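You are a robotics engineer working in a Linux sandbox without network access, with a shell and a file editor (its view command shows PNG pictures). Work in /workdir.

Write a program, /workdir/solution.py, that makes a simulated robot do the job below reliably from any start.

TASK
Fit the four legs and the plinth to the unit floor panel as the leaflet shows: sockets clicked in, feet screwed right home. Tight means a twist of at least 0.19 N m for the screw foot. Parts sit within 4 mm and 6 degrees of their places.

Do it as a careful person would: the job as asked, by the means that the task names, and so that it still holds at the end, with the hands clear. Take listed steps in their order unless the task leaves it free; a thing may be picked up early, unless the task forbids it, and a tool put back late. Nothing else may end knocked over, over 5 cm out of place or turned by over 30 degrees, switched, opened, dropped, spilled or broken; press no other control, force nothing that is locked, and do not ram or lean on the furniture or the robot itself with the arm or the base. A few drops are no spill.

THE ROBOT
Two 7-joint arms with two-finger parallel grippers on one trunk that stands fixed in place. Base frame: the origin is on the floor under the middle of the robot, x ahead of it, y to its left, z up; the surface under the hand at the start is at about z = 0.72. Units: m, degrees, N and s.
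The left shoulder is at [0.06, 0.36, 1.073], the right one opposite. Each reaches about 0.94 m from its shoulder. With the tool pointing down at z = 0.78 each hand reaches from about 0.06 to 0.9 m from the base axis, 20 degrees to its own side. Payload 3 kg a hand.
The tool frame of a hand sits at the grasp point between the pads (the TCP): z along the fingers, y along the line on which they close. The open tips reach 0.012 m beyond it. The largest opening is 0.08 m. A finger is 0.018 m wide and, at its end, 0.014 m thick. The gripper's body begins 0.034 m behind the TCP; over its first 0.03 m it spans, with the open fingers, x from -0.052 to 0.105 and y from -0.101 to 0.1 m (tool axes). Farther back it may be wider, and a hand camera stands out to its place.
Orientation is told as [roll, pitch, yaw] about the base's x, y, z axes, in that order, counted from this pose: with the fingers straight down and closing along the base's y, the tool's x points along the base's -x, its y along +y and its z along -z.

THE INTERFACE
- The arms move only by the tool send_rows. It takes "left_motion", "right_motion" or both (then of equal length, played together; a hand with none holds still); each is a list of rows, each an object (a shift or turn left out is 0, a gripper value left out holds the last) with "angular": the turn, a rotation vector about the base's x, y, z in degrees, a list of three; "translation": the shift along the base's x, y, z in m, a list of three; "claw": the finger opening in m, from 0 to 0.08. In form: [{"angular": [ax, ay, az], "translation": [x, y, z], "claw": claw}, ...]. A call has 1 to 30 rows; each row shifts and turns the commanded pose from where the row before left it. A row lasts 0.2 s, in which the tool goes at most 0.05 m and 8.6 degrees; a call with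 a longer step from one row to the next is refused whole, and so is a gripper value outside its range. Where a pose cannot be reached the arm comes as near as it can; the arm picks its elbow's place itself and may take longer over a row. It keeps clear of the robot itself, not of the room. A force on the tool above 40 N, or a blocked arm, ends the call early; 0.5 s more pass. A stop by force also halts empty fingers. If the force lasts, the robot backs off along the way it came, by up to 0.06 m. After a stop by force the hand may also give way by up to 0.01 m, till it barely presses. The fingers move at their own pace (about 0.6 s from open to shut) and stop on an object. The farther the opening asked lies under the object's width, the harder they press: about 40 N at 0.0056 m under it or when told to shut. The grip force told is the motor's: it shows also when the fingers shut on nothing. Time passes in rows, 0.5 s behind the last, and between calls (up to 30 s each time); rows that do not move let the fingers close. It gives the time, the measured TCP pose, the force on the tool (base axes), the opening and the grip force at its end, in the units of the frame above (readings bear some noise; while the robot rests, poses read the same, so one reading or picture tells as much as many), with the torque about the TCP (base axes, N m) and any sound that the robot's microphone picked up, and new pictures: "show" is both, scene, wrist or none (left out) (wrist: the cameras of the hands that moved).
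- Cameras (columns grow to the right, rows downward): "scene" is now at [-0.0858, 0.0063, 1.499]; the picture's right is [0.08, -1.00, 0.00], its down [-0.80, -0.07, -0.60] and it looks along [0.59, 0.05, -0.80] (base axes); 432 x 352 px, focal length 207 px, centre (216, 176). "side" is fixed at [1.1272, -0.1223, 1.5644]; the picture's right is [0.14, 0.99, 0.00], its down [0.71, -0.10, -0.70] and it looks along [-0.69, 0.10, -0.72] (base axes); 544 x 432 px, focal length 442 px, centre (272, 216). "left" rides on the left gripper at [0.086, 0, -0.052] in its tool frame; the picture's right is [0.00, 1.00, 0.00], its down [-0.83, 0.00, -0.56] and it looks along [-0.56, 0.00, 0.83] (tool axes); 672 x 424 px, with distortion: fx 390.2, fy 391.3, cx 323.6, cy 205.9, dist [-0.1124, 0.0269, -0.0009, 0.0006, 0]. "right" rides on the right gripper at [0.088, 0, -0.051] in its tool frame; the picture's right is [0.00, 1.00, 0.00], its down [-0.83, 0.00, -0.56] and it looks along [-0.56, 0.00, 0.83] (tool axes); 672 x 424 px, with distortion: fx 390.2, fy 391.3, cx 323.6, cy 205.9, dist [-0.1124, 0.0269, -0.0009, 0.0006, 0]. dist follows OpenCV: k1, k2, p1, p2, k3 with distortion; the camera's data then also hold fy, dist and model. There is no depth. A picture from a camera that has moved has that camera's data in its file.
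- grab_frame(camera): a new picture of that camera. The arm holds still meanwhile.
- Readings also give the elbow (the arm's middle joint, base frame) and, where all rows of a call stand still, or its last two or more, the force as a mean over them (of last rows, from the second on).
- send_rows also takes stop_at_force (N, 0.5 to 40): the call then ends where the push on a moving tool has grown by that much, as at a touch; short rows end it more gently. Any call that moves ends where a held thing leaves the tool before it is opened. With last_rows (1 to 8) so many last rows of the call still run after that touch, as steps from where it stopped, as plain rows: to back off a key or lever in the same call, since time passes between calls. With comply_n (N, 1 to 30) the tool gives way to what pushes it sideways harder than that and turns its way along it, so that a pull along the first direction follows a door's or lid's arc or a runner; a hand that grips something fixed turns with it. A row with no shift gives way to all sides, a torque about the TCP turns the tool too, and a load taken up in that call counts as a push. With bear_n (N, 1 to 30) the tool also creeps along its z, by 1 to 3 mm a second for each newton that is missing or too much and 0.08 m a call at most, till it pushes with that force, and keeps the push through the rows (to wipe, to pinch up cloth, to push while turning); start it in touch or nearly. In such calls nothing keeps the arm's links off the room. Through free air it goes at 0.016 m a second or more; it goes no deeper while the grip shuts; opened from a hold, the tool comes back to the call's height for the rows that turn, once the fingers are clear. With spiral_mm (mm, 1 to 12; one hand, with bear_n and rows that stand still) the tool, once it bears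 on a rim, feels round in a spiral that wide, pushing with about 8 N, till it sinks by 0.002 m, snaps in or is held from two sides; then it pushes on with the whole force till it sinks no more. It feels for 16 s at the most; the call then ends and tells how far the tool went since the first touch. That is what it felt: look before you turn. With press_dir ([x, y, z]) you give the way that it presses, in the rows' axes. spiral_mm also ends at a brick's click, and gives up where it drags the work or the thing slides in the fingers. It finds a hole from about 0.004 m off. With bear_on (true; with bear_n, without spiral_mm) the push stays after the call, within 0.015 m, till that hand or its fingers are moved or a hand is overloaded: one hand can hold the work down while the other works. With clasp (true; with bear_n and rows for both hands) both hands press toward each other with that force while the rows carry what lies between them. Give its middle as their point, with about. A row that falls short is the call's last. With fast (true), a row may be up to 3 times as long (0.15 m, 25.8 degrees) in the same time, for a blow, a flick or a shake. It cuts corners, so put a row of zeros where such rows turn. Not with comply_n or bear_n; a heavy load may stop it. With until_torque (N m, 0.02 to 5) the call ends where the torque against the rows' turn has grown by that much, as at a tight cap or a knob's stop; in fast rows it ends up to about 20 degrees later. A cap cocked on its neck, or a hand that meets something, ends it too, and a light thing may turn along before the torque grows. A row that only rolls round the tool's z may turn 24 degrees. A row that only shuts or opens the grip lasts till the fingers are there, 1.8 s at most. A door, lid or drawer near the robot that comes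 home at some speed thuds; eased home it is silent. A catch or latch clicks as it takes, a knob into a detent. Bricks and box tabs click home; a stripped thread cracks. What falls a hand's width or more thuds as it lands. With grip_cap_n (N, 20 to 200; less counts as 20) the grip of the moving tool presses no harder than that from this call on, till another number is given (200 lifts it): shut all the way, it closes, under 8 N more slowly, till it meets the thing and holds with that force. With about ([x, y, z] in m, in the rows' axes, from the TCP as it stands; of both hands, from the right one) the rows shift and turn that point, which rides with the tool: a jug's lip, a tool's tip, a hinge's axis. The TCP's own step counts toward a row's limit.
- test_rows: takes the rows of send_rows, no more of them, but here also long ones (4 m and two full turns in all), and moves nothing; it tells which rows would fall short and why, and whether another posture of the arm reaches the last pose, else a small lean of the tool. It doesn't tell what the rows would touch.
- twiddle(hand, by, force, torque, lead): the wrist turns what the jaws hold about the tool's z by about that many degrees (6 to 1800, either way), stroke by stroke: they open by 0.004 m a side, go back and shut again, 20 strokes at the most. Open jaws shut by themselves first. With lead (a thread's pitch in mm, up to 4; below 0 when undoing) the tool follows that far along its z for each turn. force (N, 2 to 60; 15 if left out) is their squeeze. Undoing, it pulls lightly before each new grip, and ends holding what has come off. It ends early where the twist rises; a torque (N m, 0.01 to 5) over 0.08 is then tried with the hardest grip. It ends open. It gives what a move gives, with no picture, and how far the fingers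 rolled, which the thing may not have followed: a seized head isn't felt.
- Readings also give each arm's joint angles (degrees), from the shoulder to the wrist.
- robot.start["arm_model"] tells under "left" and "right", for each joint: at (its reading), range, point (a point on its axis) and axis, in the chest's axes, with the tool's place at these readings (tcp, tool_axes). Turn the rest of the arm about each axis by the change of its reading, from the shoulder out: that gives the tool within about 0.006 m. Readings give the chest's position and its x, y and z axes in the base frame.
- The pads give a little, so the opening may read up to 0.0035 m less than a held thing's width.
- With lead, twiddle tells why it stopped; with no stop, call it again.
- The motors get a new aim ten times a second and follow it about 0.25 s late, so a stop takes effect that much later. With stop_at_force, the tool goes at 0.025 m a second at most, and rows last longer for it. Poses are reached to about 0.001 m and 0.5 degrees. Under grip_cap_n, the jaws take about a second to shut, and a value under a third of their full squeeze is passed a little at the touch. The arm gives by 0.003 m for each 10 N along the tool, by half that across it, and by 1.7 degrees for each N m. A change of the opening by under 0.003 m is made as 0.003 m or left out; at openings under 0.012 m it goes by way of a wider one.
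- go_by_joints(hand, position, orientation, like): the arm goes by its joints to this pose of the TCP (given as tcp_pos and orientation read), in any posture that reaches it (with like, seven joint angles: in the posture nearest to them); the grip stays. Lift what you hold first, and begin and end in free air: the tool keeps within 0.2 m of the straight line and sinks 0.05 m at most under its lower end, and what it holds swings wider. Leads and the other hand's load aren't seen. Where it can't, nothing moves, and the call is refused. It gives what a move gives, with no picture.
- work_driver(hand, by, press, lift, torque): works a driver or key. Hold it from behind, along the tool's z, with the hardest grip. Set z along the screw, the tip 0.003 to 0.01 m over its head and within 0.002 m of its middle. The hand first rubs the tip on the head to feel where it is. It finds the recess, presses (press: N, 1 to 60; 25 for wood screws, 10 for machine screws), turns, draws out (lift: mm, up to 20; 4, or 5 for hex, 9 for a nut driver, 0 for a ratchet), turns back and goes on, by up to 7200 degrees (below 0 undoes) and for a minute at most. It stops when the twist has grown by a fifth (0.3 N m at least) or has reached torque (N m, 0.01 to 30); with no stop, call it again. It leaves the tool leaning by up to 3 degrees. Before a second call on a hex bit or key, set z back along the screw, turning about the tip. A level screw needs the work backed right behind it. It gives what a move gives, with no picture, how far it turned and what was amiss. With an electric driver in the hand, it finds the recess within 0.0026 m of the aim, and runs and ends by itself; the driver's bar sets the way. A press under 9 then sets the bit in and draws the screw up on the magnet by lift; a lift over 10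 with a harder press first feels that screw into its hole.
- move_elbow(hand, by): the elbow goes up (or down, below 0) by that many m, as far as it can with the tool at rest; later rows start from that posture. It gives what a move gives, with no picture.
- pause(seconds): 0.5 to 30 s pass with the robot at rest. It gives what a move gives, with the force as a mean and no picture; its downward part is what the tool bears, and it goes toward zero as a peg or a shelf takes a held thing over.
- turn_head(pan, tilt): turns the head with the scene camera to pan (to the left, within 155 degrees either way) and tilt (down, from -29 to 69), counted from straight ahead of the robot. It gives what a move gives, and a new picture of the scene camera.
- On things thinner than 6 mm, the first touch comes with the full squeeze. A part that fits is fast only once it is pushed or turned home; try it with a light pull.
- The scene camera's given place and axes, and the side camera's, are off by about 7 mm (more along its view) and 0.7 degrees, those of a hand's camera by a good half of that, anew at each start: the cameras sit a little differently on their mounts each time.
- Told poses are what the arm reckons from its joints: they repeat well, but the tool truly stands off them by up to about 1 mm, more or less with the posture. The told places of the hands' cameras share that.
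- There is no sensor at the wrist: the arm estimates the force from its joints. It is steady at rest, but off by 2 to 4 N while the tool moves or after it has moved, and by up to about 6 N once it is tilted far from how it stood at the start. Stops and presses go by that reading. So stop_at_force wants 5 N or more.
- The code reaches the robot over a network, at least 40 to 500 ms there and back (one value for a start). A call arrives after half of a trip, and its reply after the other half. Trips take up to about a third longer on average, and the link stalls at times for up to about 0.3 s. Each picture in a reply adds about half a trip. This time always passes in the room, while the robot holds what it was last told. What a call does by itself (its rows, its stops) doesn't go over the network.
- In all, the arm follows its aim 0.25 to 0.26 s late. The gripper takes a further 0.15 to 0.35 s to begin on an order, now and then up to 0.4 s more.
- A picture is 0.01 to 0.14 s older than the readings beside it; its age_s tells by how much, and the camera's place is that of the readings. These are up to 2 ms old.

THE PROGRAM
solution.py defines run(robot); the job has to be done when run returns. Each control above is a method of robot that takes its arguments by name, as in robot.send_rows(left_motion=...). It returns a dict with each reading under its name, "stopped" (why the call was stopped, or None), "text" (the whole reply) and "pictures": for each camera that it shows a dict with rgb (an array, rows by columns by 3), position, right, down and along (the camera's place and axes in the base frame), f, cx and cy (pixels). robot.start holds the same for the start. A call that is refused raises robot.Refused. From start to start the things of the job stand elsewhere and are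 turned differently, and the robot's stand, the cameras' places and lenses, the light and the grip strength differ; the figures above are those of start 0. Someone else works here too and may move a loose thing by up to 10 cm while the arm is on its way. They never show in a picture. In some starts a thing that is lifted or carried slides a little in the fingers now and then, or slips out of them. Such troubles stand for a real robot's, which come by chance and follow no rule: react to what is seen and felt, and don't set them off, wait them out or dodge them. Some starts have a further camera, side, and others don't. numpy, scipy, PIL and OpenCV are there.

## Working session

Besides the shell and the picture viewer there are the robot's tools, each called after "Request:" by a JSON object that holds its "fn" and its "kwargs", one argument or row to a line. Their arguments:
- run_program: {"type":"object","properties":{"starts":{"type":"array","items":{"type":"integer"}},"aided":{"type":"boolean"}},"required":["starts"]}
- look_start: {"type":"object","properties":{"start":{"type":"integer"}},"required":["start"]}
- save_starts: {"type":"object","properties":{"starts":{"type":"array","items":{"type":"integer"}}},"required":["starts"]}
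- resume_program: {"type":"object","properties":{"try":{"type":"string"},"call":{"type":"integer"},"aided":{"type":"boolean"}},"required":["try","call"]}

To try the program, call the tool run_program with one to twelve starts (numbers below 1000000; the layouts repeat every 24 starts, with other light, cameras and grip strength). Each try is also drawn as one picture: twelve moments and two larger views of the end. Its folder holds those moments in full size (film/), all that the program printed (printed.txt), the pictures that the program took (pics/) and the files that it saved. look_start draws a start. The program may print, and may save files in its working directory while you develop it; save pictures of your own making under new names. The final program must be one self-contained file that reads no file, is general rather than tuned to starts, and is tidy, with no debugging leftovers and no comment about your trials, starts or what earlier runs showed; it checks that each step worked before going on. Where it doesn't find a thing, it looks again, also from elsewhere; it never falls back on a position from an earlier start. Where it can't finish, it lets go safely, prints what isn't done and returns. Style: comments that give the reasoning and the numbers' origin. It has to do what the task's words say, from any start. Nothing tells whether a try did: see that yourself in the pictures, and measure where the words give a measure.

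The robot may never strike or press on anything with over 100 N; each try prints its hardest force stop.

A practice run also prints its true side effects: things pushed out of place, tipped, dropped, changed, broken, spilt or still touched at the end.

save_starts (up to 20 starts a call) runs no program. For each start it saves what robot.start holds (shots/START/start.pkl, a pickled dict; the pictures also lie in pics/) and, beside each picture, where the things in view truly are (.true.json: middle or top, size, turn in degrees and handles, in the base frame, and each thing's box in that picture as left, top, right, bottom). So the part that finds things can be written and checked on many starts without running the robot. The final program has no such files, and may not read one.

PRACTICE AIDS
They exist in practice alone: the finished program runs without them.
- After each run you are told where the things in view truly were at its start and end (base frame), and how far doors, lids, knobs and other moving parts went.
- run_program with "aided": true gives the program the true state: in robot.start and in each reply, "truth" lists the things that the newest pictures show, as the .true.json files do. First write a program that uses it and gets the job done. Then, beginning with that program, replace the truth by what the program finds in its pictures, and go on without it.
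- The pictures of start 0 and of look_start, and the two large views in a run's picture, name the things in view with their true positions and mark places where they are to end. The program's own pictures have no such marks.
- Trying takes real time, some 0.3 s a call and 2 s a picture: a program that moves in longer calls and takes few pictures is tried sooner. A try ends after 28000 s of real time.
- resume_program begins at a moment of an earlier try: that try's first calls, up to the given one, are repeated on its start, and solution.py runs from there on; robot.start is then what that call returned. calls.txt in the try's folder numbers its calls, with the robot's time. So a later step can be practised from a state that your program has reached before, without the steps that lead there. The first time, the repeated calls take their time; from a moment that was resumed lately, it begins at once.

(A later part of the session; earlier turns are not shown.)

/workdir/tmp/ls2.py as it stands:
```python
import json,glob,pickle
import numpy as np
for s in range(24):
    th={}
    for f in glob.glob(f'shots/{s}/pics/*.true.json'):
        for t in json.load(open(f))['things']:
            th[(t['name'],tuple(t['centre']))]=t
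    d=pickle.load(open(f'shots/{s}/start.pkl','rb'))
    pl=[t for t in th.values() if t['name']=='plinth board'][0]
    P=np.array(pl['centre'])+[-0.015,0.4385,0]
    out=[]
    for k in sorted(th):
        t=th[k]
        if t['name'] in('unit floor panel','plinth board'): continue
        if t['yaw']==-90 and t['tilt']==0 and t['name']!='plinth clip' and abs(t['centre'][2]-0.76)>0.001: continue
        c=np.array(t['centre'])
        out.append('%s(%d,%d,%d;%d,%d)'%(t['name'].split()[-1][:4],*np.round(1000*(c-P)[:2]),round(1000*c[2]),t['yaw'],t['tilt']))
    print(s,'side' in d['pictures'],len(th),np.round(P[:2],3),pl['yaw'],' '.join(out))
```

```bash
cd /workdir; cat > tmp/mont.py <<'E'
import sys,cv2,numpy as np
# usage: mont.py out cols scale files...
out,cols,sc=sys.argv[1],int(sys.argv[2]),float(sys.argv[3])
ims=[]
for f in sys.argv[4:]:
    rot=False
    if f.endswith(':r'): f=f[:-2];rot=True
    crop=None
    if '@' in f:
        f,c=f.split('@');crop=[int(v) for v in c.split(',')]
    im=cv2.imread(f)
    if crop: im=im[crop[1]:crop[3],crop[0]:crop[2]]
    if rot: im=im[::-1,::-1].copy()
    ims.append(cv2.resize(im,None,fx=sc,fy=sc,interpolation=cv2.INTER_CUBIC if sc>1 else cv2.INTER_AREA))
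H=max(i.shape[0] for i in ims);W=max(i.shape[1] for i in ims)
rows=(len(ims)+cols-1)//cols
M=np.zeros((rows*H,cols*W,3),np.uint8)
for k,i in enumerate(ims):
    M[k//cols*H:k//cols*H+i.shape[0],k%cols*W:k%cols*W+i.shape[1]]=i
cv2.imwrite(out,M)
E
python3 tmp/mont.py tmp/a.png 2 1.6 shots/0/pics/000_side.png@0,150,544,400 shots/2/pics/000_side.png@0,150,544,400 shots/5/pics/000_side.png@0,150,544,400 shots/6/pics/000_side.png@0,150,544,400
```

```text
(no output)
```

View /workdir/tmp/a.png

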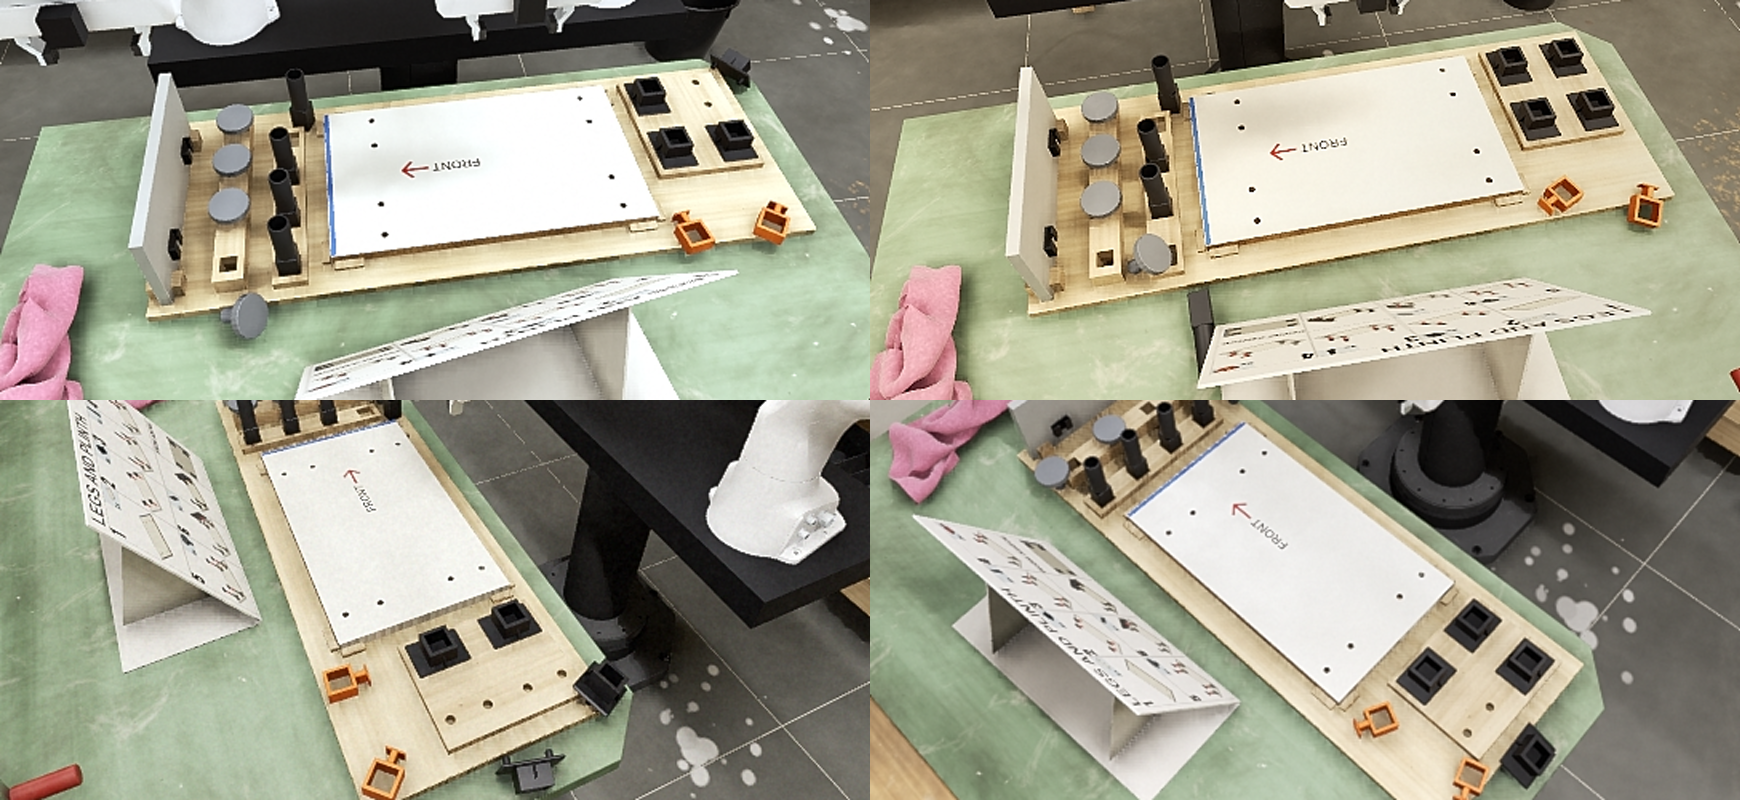

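```bash
cd /workdir; mkdir -p dev; cat > dev/explib.py <<'E'
import numpy as np, pickle, cv2
from scipy.spatial.transform import Rotation as Rot
R0=np.diag([-1.,1,-1])
def rpy(r,p,y): return Rot.from_euler('xyz',[r,p,y],degrees=True).as_matrix()@R0
CAMP=np.array([0.087,0,-0.052]); CAMA=np.array([-0.562,0,0.827])
class Bot:
    def __init__(s,robot):
        s.r=robot; s.last=robot.start; s.n=0
        s.cmd={h:s.pose(h) for h in('left','right')}
    def pose(s,h):
        return np.array(s.last[h+'_tcp_pos'],float), rpy(*s.last[h+'_orientation'])
    def move(s,h,p=None,R=None,claw=None,step=0.045,astep=8,**kw):
        p0,Ra=s.cmd[h]
        p=p0 if p is None else np.array(p,float); R=Ra if R is None else R
        rv=Rot.from_matrix(R@Ra.T).as_rotvec(degrees=True)
        n=max(1,int(np.ceil(max(np.linalg.norm(p-p0)/step,np.linalg.norm(rv)/astep))))
        row={'translation':list((p-p0)/n),'angular':list(rv/n)}
        if claw is not None: row['claw']=claw
        k=n
        while k>0:
            m=min(k,30);k-=m
            s.last=s.r.send_rows(**{h+'_motion':[row]*m},**kw)
            if s.last['stopped']: print('STOP',s.last['stopped']);break
        s.cmd[h]=(p,R)
        q,Q=s.pose(h)
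        if s.last['stopped'] or np.linalg.norm(q-p)>0.004:
            print('off',np.round(q-p,4)); s.cmd[h]=(q,Q)
        return s.last
    def look(s,h,t,d,R,name=None):
        p=np.array(t)-R@(CAMP+CAMA*d)
        s.move(h,p,R)
        return s.snap(h,name)
    def snap(s,h,name=None):
        r=s.r.grab_frame(camera=h); pic=r['pictures'][h]
        name=name or 'v%03d'%s.n; s.n+=1
        pickle.dump({'pic':pic,'truth':r.get('truth'),'tcp':s.last.get(h+'_tcp_pos'),'ori':s.last.get(h+'_orientation')},open(name+'.pkl','wb'))
        cv2.imwrite(name+'.png',pic['rgb'][::-1,::-1,::-1])
        return r
E
cat dev/explib.py > solution.py; cat >> solution.py <<'E'
def run(robot):
    b=Bot(robot)
    print(robot.start['truth'][0] if 'truth' in robot.start else None)
    L=np.array([0.805,0.03,0.86])
    b.move('left',[0.5,0.07,1.05])
    r=b.look('left',L,0.33,rpy(0,-20,10),'leaf0')
    print(r['text']); print([t for t in r['truth'] if 'leaf' in t['name']])
    for i,(dy,dz) in enumerate([(0.11,0.04),(0,0.04),(-0.11,0.04),(-0.11,-0.05),(0,-0.05),(0.11,-0.05)]):
        b.look('left',L+[dz*0.7-dy*0.2,dy,dz],0.19,rpy(0,-20,10),'leaf%d'%(i+1))
    b.move('left',[0.5,0.2,1.05])
E
```

```text
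(no output)
```

Request:
{"fn": "run_program", "kwargs": {
  "starts": [0],
  "aided": true
}}

```text
start 0: the program ran to its end; ended at 15 s after 16 calls; force stops 0; side effects: none; picture: runs/004_start0/film.png
truly, at the start (base frame, m): leg tube middle [0.341, -0.226, 0.791], turned 156.0 degrees; leg tube middle [0.458, -0.248, 0.791], turned -90.0 degrees; leg tube middle [0.533, -0.248, 0.791], turned -90.0 degrees; leg tube middle [0.608, -0.248, 0.791], turned -90.0 degrees; plinth clip middle [0.633, 0.425, 0.745], turned 141.0 degrees; plinth clip middle [0.632, 0.304, 0.745], turned -172.0 degrees; plinth board middle [0.488, -0.401, 0.804], turned -90.0 degrees; leg socket middle [0.327, 0.504, 0.749], turned 123.0 degrees; screw foot middle [0.358, -0.325, 0.762], turned -90.0 degrees; leg socket middle [0.378, 0.332, 0.757], turned -90.0 degrees; screw foot middle [0.44, -0.325, 0.762], turned -90.0 degrees; leg socket middle [0.488, 0.427, 0.757], turned -90.0 degrees; screw foot middle [0.522, -0.325, 0.762], turned -90.0 degrees; leg socket middle [0.488, 0.332, 0.757], turned -90.0 degrees; screw foot middle [0.666, -0.314, 0.738], turned 0.0 degrees; unit floor panel middle [0.473, 0.037, 0.744], turned -90.0 degrees
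truly, at the end (base frame, m): leg tube middle [0.341, -0.226, 0.791], turned 156.0 degrees; leg tube middle [0.458, -0.248, 0.791], turned -90.0 degrees; leg tube middle [0.533, -0.248, 0.791], turned -90.0 degrees; leg tube middle [0.608, -0.248, 0.791], turned -90.0 degrees; plinth clip middle [0.633, 0.425, 0.745], turned 141.0 degrees; plinth clip middle [0.632, 0.304, 0.745], turned -172.0 degrees; plinth board middle [0.488, -0.401, 0.804], turned -90.0 degrees; leg socket middle [0.327, 0.504, 0.749], turned 123.0 degrees; screw foot middle [0.358, -0.325, 0.762], turned -90.0 degrees; leg socket middle [0.378, 0.332, 0.757], turned -90.0 degrees; screw foot middle [0.44, -0.325, 0.762], turned -90.0 degrees; leg socket middle [0.488, 0.427, 0.757], turned -90.0 degrees; screw foot middle [0.522, -0.325, 0.762], turned -90.0 degrees; leg socket middle [0.488, 0.332, 0.757], turned -90.0 degrees; screw foot middle [0.666, -0.314, 0.738], turned 0.0 degrees; unit floor panel middle [0.473, 0.037, 0.744], turned -90.0 degrees
{'name': 'leg tube', 'centre': [0.341, -0.226, 0.791], 'size': [0.028, 0.028, 0.112], 'yaw': 156.0, 'tilt': 0, 'foot_top_z': [0.735, 0.847]}
taken
[{'name': 'unit legs leaflet', 'centre': [0.804, -0.011, 0.853], 'size': [0.42, 0.193, 0.265], 'yaw': -81.0, 'tilt': 0, 'foot_top_z': [0.72, 0.985]}]
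off [-0.005   0.0227 -0.0002]
```

```bash
cd /workdir; ls runs/004_start0 runs/004_start0/*/ | head -60; cat runs/004_start0/calls.txt | cut -c1-150 | head -8; R=runs/004_start0; D=$(dirname $(find $R -name leaf0.png)); python3 tmp/mont.py tmp/a.png 1 2 $D/leaf0.png
```

```text
runs/004_start0:
calls.txt
film
film.png
leaf0.pkl
leaf0.png
leaf1.pkl
leaf1.png
leaf2.pkl
leaf2.png
leaf3.pkl
leaf3.png
leaf4.pkl
leaf4.png
leaf5.pkl
leaf5.png
leaf6.pkl
leaf6.png
pics
printed.txt
solution.py

runs/004_start0/film/:
00_0s.png
01_0s.png
02_6s.png
03_6s.png
04_6s.png
05_6s.png
06_11s.png
07_11s.png
08_11s.png
09_11s.png
10_15s.png
11_15s.png

runs/004_start0/pics/:
000_left.json
000_left.png
000_right.json
000_right.png
000_scene.json
000_scene.png
000_side.json
000_side.png
003_left.json
003_left.png
005_left.json
005_left.png
008_left.json
008_left.png
010_left.json
010_left.png
012_left.json
012_left.png
014_left.json
014_left.png
017_left.json
017_left.png
1 1.4 s send_rows
2 2.8 s send_rows
3 3.0 s grab_frame
4 4.7 s send_rows
5 4.8 s grab_frame
6 6.0 s send_rows
7 6.2 s grab_frame
8 7.8 s send_rows
```

View /workdir/tmp/a.png

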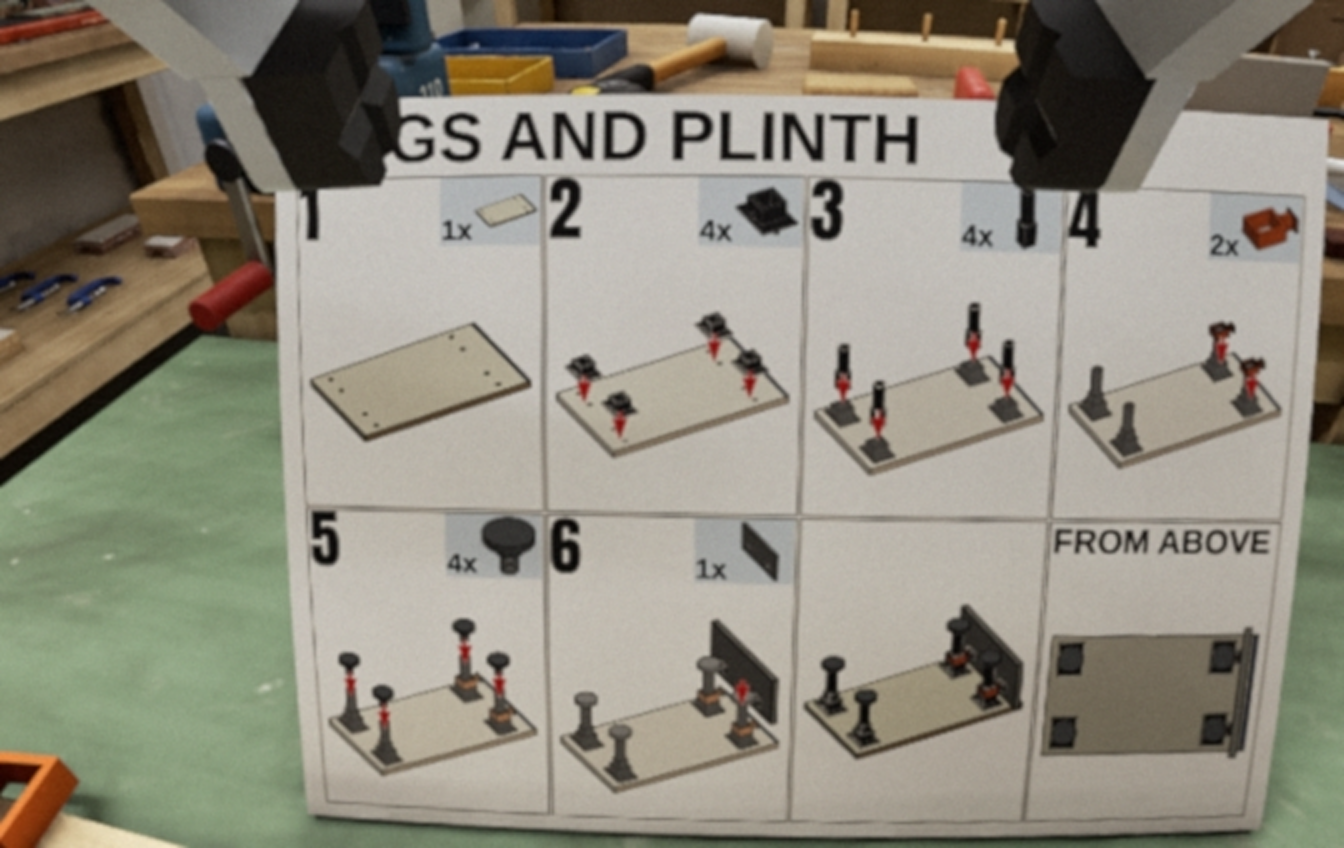

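```bash
cd /workdir; D=runs/004_start0; python3 tmp/mont.py tmp/a.png 2 1.3 $D/leaf2.png $D/leaf3.png $D/leaf5.png $D/leaf4.png
```

```text
(no output)
```

View /workdir/tmp/a.png

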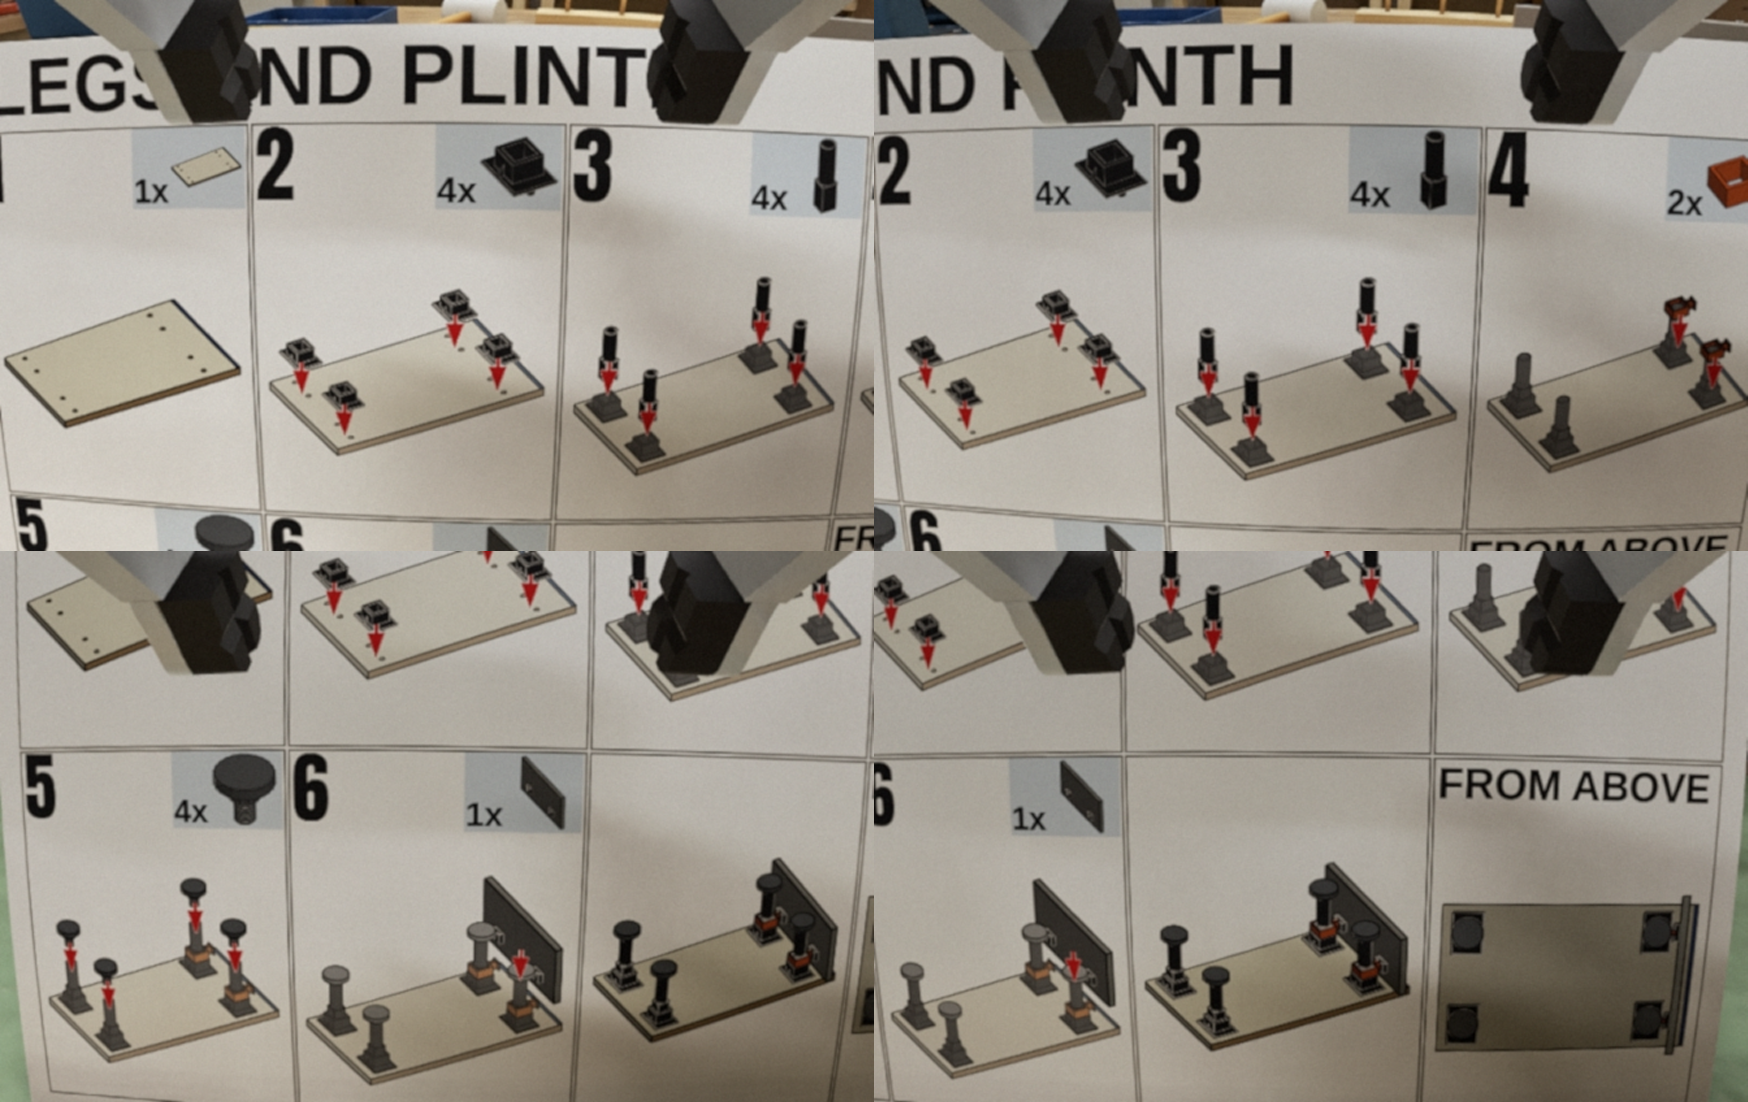

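```bash
cd /workdir; cat dev/explib.py > solution.py; cat >> solution.py <<'E'
def run(robot):
    b=Bot(robot)
    b.move('left',[0.5,0.3,1.0])
    S=[0.488,0.427,0.762]
    b.look('left',S,0.17,rpy(0,34,0),'s_top')
    b.look('left',S,0.17,rpy(0,0,0),'s_a')
    b.look('left',S,0.2,rpy(0,-25,0),'s_b')
    b.move('left',[0.5,0.35,0.95],rpy(0,0,45))
    b.look('left',S,0.18,rpy(0,-10,90),'s_c')
    T=[0.327,0.504,0.749]
    b.look('left',T,0.17,rpy(0,0,90),'t_a')
    b.look('left',T,0.17,rpy(0,0,30),'t_b')
    b.look('left',T,0.17,rpy(0,-10,-45),'t_c')
    b.move('left',[0.5,0.35,0.95],rpy(0,0,0))
    C=[0.632,0.304,0.745]
    b.look('left',C,0.17,rpy(0,34,0),'c_top')
    b.look('left',C,0.16,rpy(0,0,0),'c_a')
    b.look('left',C,0.17,rpy(0,-10,-70),'c_b')
    b.move('left',[0.5,0.3,1.0],rpy(0,0,0))
    b.look('left',[0.55,0.23,0.753],0.2,rpy(0,34,0),'p_top')
    b.look('left',[0.59,0.25,0.753],0.2,rpy(0,0,0),'p_a')
    b.move('left',[0.45,0.4,1.05],rpy(0,0,0))
    U=[0.341,-0.226,0.791]
    b.move('right',[0.4,-0.25,1.0])
    b.look('right',U,0.2,rpy(0,-20,0),'u_a')
    b.move('right',[0.4,-0.25,1.0],rpy(0,0,0))
    b.look('right',[0.458,-0.248,0.847],0.15,rpy(0,34,0),'u_top')
    b.look('right',[0.6,-0.32,0.76],0.24,rpy(0,34,0),'f_top')
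    b.look('right',[0.666,-0.314,0.738],0.22,rpy(0,10,0),'f_a')
    b.move('right',[0.55,-0.25,1.0],rpy(0,0,-45))
    b.look('right',[0.57,-0.39,0.79],0.25,rpy(0,0,-90),'b_a')
    b.look('right',[0.40,-0.39,0.79],0.25,rpy(0,0,-90),'b_b')
    b.move('right',[0.55,-0.35,1.05],rpy(0,0,0))
    b.look('right',[0.57,-0.385,0.79],0.25,rpy(0,34,0),'b_top')
    b.move('right',[0.55,-0.35,1.05],rpy(0,0,0))
    b.look('right',[0.38,-0.33,0.77],0.25,rpy(0,-30,0),'f_b')
    b.move('right',[0.4,-0.35,1.05],rpy(0,0,0))
E
```

```text
(no output)
```

Request:
{"fn": "run_program", "kwargs": {
  "starts": [0],
  "aided": true
}}

```text
start 0: the program ran to its end; ended at 64 s after 51 calls; force stops 0; side effects: none; picture: runs/005_start0/film.png
truly, at the start (base frame, m): leg tube middle [0.341, -0.226, 0.791], turned 156.0 degrees; leg tube middle [0.458, -0.248, 0.791], turned -90.0 degrees; leg tube middle [0.533, -0.248, 0.791], turned -90.0 degrees; leg tube middle [0.608, -0.248, 0.791], turned -90.0 degrees; plinth clip middle [0.633, 0.425, 0.745], turned 141.0 degrees; plinth clip middle [0.632, 0.304, 0.745], turned -172.0 degrees; plinth board middle [0.488, -0.401, 0.804], turned -90.0 degrees; leg socket middle [0.327, 0.504, 0.749], turned 123.0 degrees; screw foot middle [0.358, -0.325, 0.762], turned -90.0 degrees; leg socket middle [0.378, 0.332, 0.757], turned -90.0 degrees; screw foot middle [0.44, -0.325, 0.762], turned -90.0 degrees; leg socket middle [0.488, 0.427, 0.757], turned -90.0 degrees; screw foot middle [0.522, -0.325, 0.762], turned -90.0 degrees; leg socket middle [0.488, 0.332, 0.757], turned -90.0 degrees; screw foot middle [0.666, -0.314, 0.738], turned 0.0 degrees; unit floor panel middle [0.473, 0.037, 0.744], turned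 -90.0 degrees
truly, at the end (base frame, m): leg tube middle [0.341, -0.226, 0.791], turned 156.0 degrees; leg tube middle [0.458, -0.248, 0.791], turned -90.0 degrees; leg tube middle [0.533, -0.248, 0.791], turned -90.0 degrees; leg tube middle [0.608, -0.248, 0.791], turned -90.0 degrees; plinth clip middle [0.633, 0.425, 0.745], turned 141.0 degrees; plinth clip middle [0.632, 0.304, 0.745], turned -172.0 degrees; plinth board middle [0.488, -0.401, 0.804], turned -90.0 degrees; leg socket middle [0.327, 0.504, 0.749], turned 123.0 degrees; screw foot middle [0.358, -0.325, 0.762], turned -90.0 degrees; leg socket middle [0.378, 0.332, 0.757], turned -90.0 degrees; screw foot middle [0.44, -0.325, 0.762], turned -90.0 degrees; leg socket middle [0.488, 0.427, 0.757], turned -90.0 degrees; screw foot middle [0.522, -0.325, 0.762], turned -90.0 degrees; leg socket middle [0.488, 0.332, 0.757], turned -90.0 degrees; screw foot middle [0.666, -0.314, 0.738], turned 0.0 degrees
off [ 0.0487 -0.0098  0.0437]
off [ 0.1176 -0.0078  0.0698]
```

```bash
cd /workdir; D=runs/005_start0; cat > tmp/gam.py <<'E'
import sys,cv2,numpy as np
im=cv2.imread(sys.argv[1]).astype(np.float32)/255
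cv2.imwrite(sys.argv[1],(im**float(sys.argv[2])*255).astype(np.uint8))
E
C=@190,70,510,370; python3 tmp/mont.py tmp/a.png 4 1.45 $D/s_top.png$C $D/s_a.png$C $D/s_b.png$C $D/s_c.png$C $D/t_a.png$C $D/t_b.png$C $D/t_c.png$C $D/p_a.png$C; python3 tmp/gam.py tmp/a.png 0.55
```

```text
(no output)
```

View /workdir/tmp/a.png

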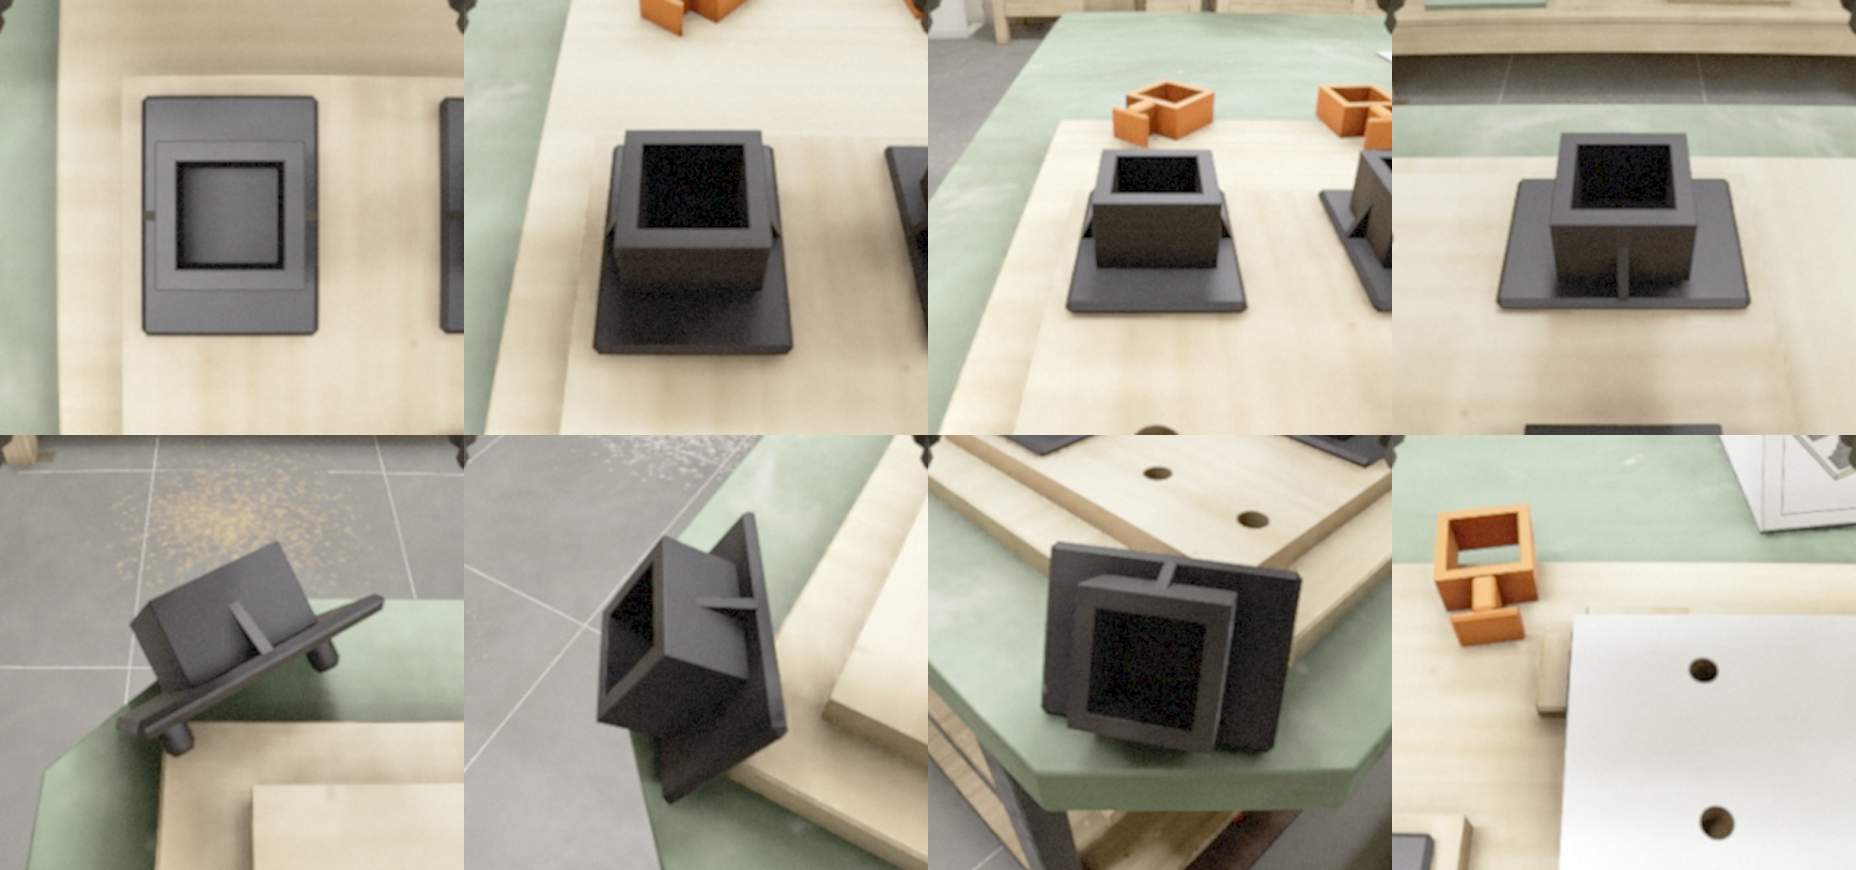

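```bash
cd /workdir; D=runs/005_start0; C=@190,70,510,370; python3 tmp/mont.py tmp/a.png 4 1.45 $D/c_top.png$C $D/c_a.png$C $D/c_b.png$C $D/u_top.png$C $D/f_a.png$C $D/b_a.png$C $D/b_b.png$C $D/b_top.png$C; python3 tmp/gam.py tmp/a.png 0.65; python3 tmp/mont.py tmp/b.png 2 1.2 $D/u_a.png $D/f_top.png $D/f_b.png $D/b_a.png;  python3 tmp/gam.py tmp/b.png 0.7
```

```text
(no output)
```

View /workdir/tmp/a.png

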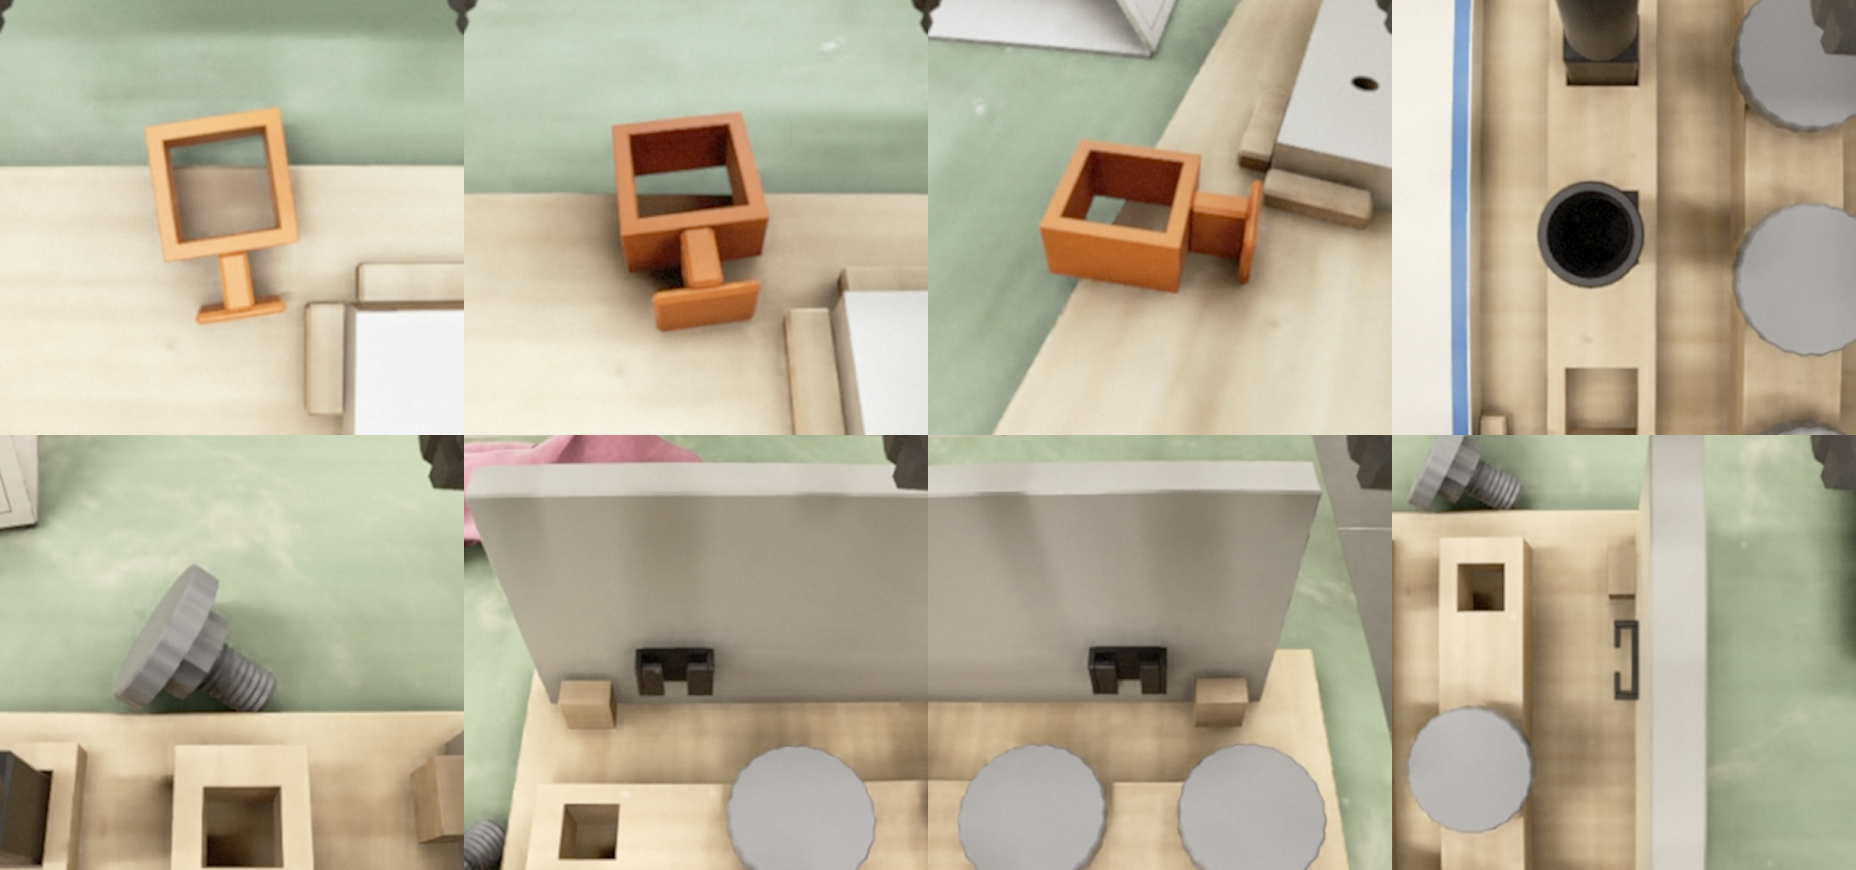

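View /workdir/tmp/b.png

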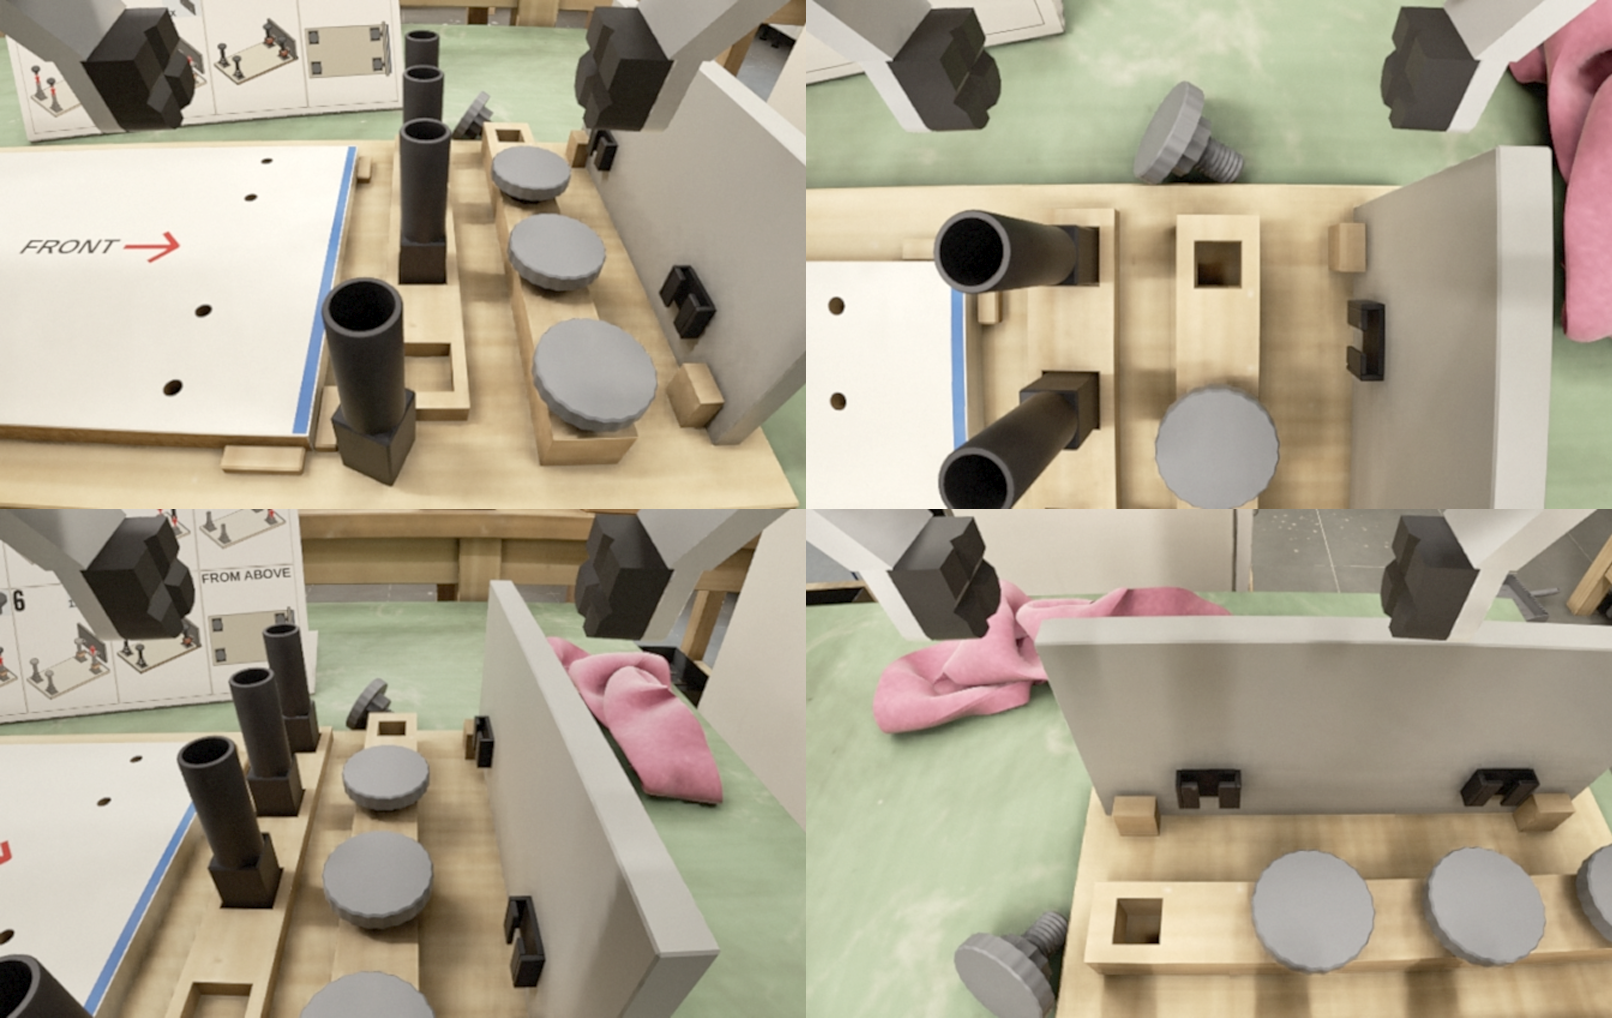

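```bash
cd /workdir
cat dev/explib.py > solution.py; cat >> solution.py <<'E'
import time
def run(robot):
    t0=time.time()
    b=Bot(robot)
    pl=[t for t in robot.start['truth'] if t['name']=='plinth board'][0]
    P=np.array(pl['centre'])+[-0.015,0.4385,0]; P[2]=0.753
    b.move('right',[0.35,-0.5,1.1]); b.move('left',[0.35,0.55,1.1])
    r=robot.turn_head(pan=8,tilt=50); pickle.dump({'pic':r['pictures']['scene'],'truth':r.get('truth')},open('scene.pkl','wb'))
    for h,sg in(('left',1),('right',-1)):
        T=P+[-0.03,sg*0.13,0]
        for i,(r_,p_,y_,d) in enumerate([(0,25,0,0.3),(0,-5,0,0.3),(0,10,-60*sg,0.26),(0,30,-100*sg,0.24),(0,10,50*sg,0.26),(20,20,0,0.26),(-20,20,0,0.33)]):
            b.look(h,T,d,rpy(r_,p_,y_),'cal_%s%d'%(h,i))
        T=P+[0,sg*0.36,0]
        for i,(dx,p_) in enumerate([(-0.1,25),(0.05,20),(0.2,10)]):
            b.look(h,T+[dx,0,0],0.38,rpy(0,p_,0),'sur_%s%d'%(h,i))
        b.move(h,[0.35,0.55*sg,1.1],rpy(0,0,0))
    print(time.time()-t0)
E
```

```text
(no output)
```

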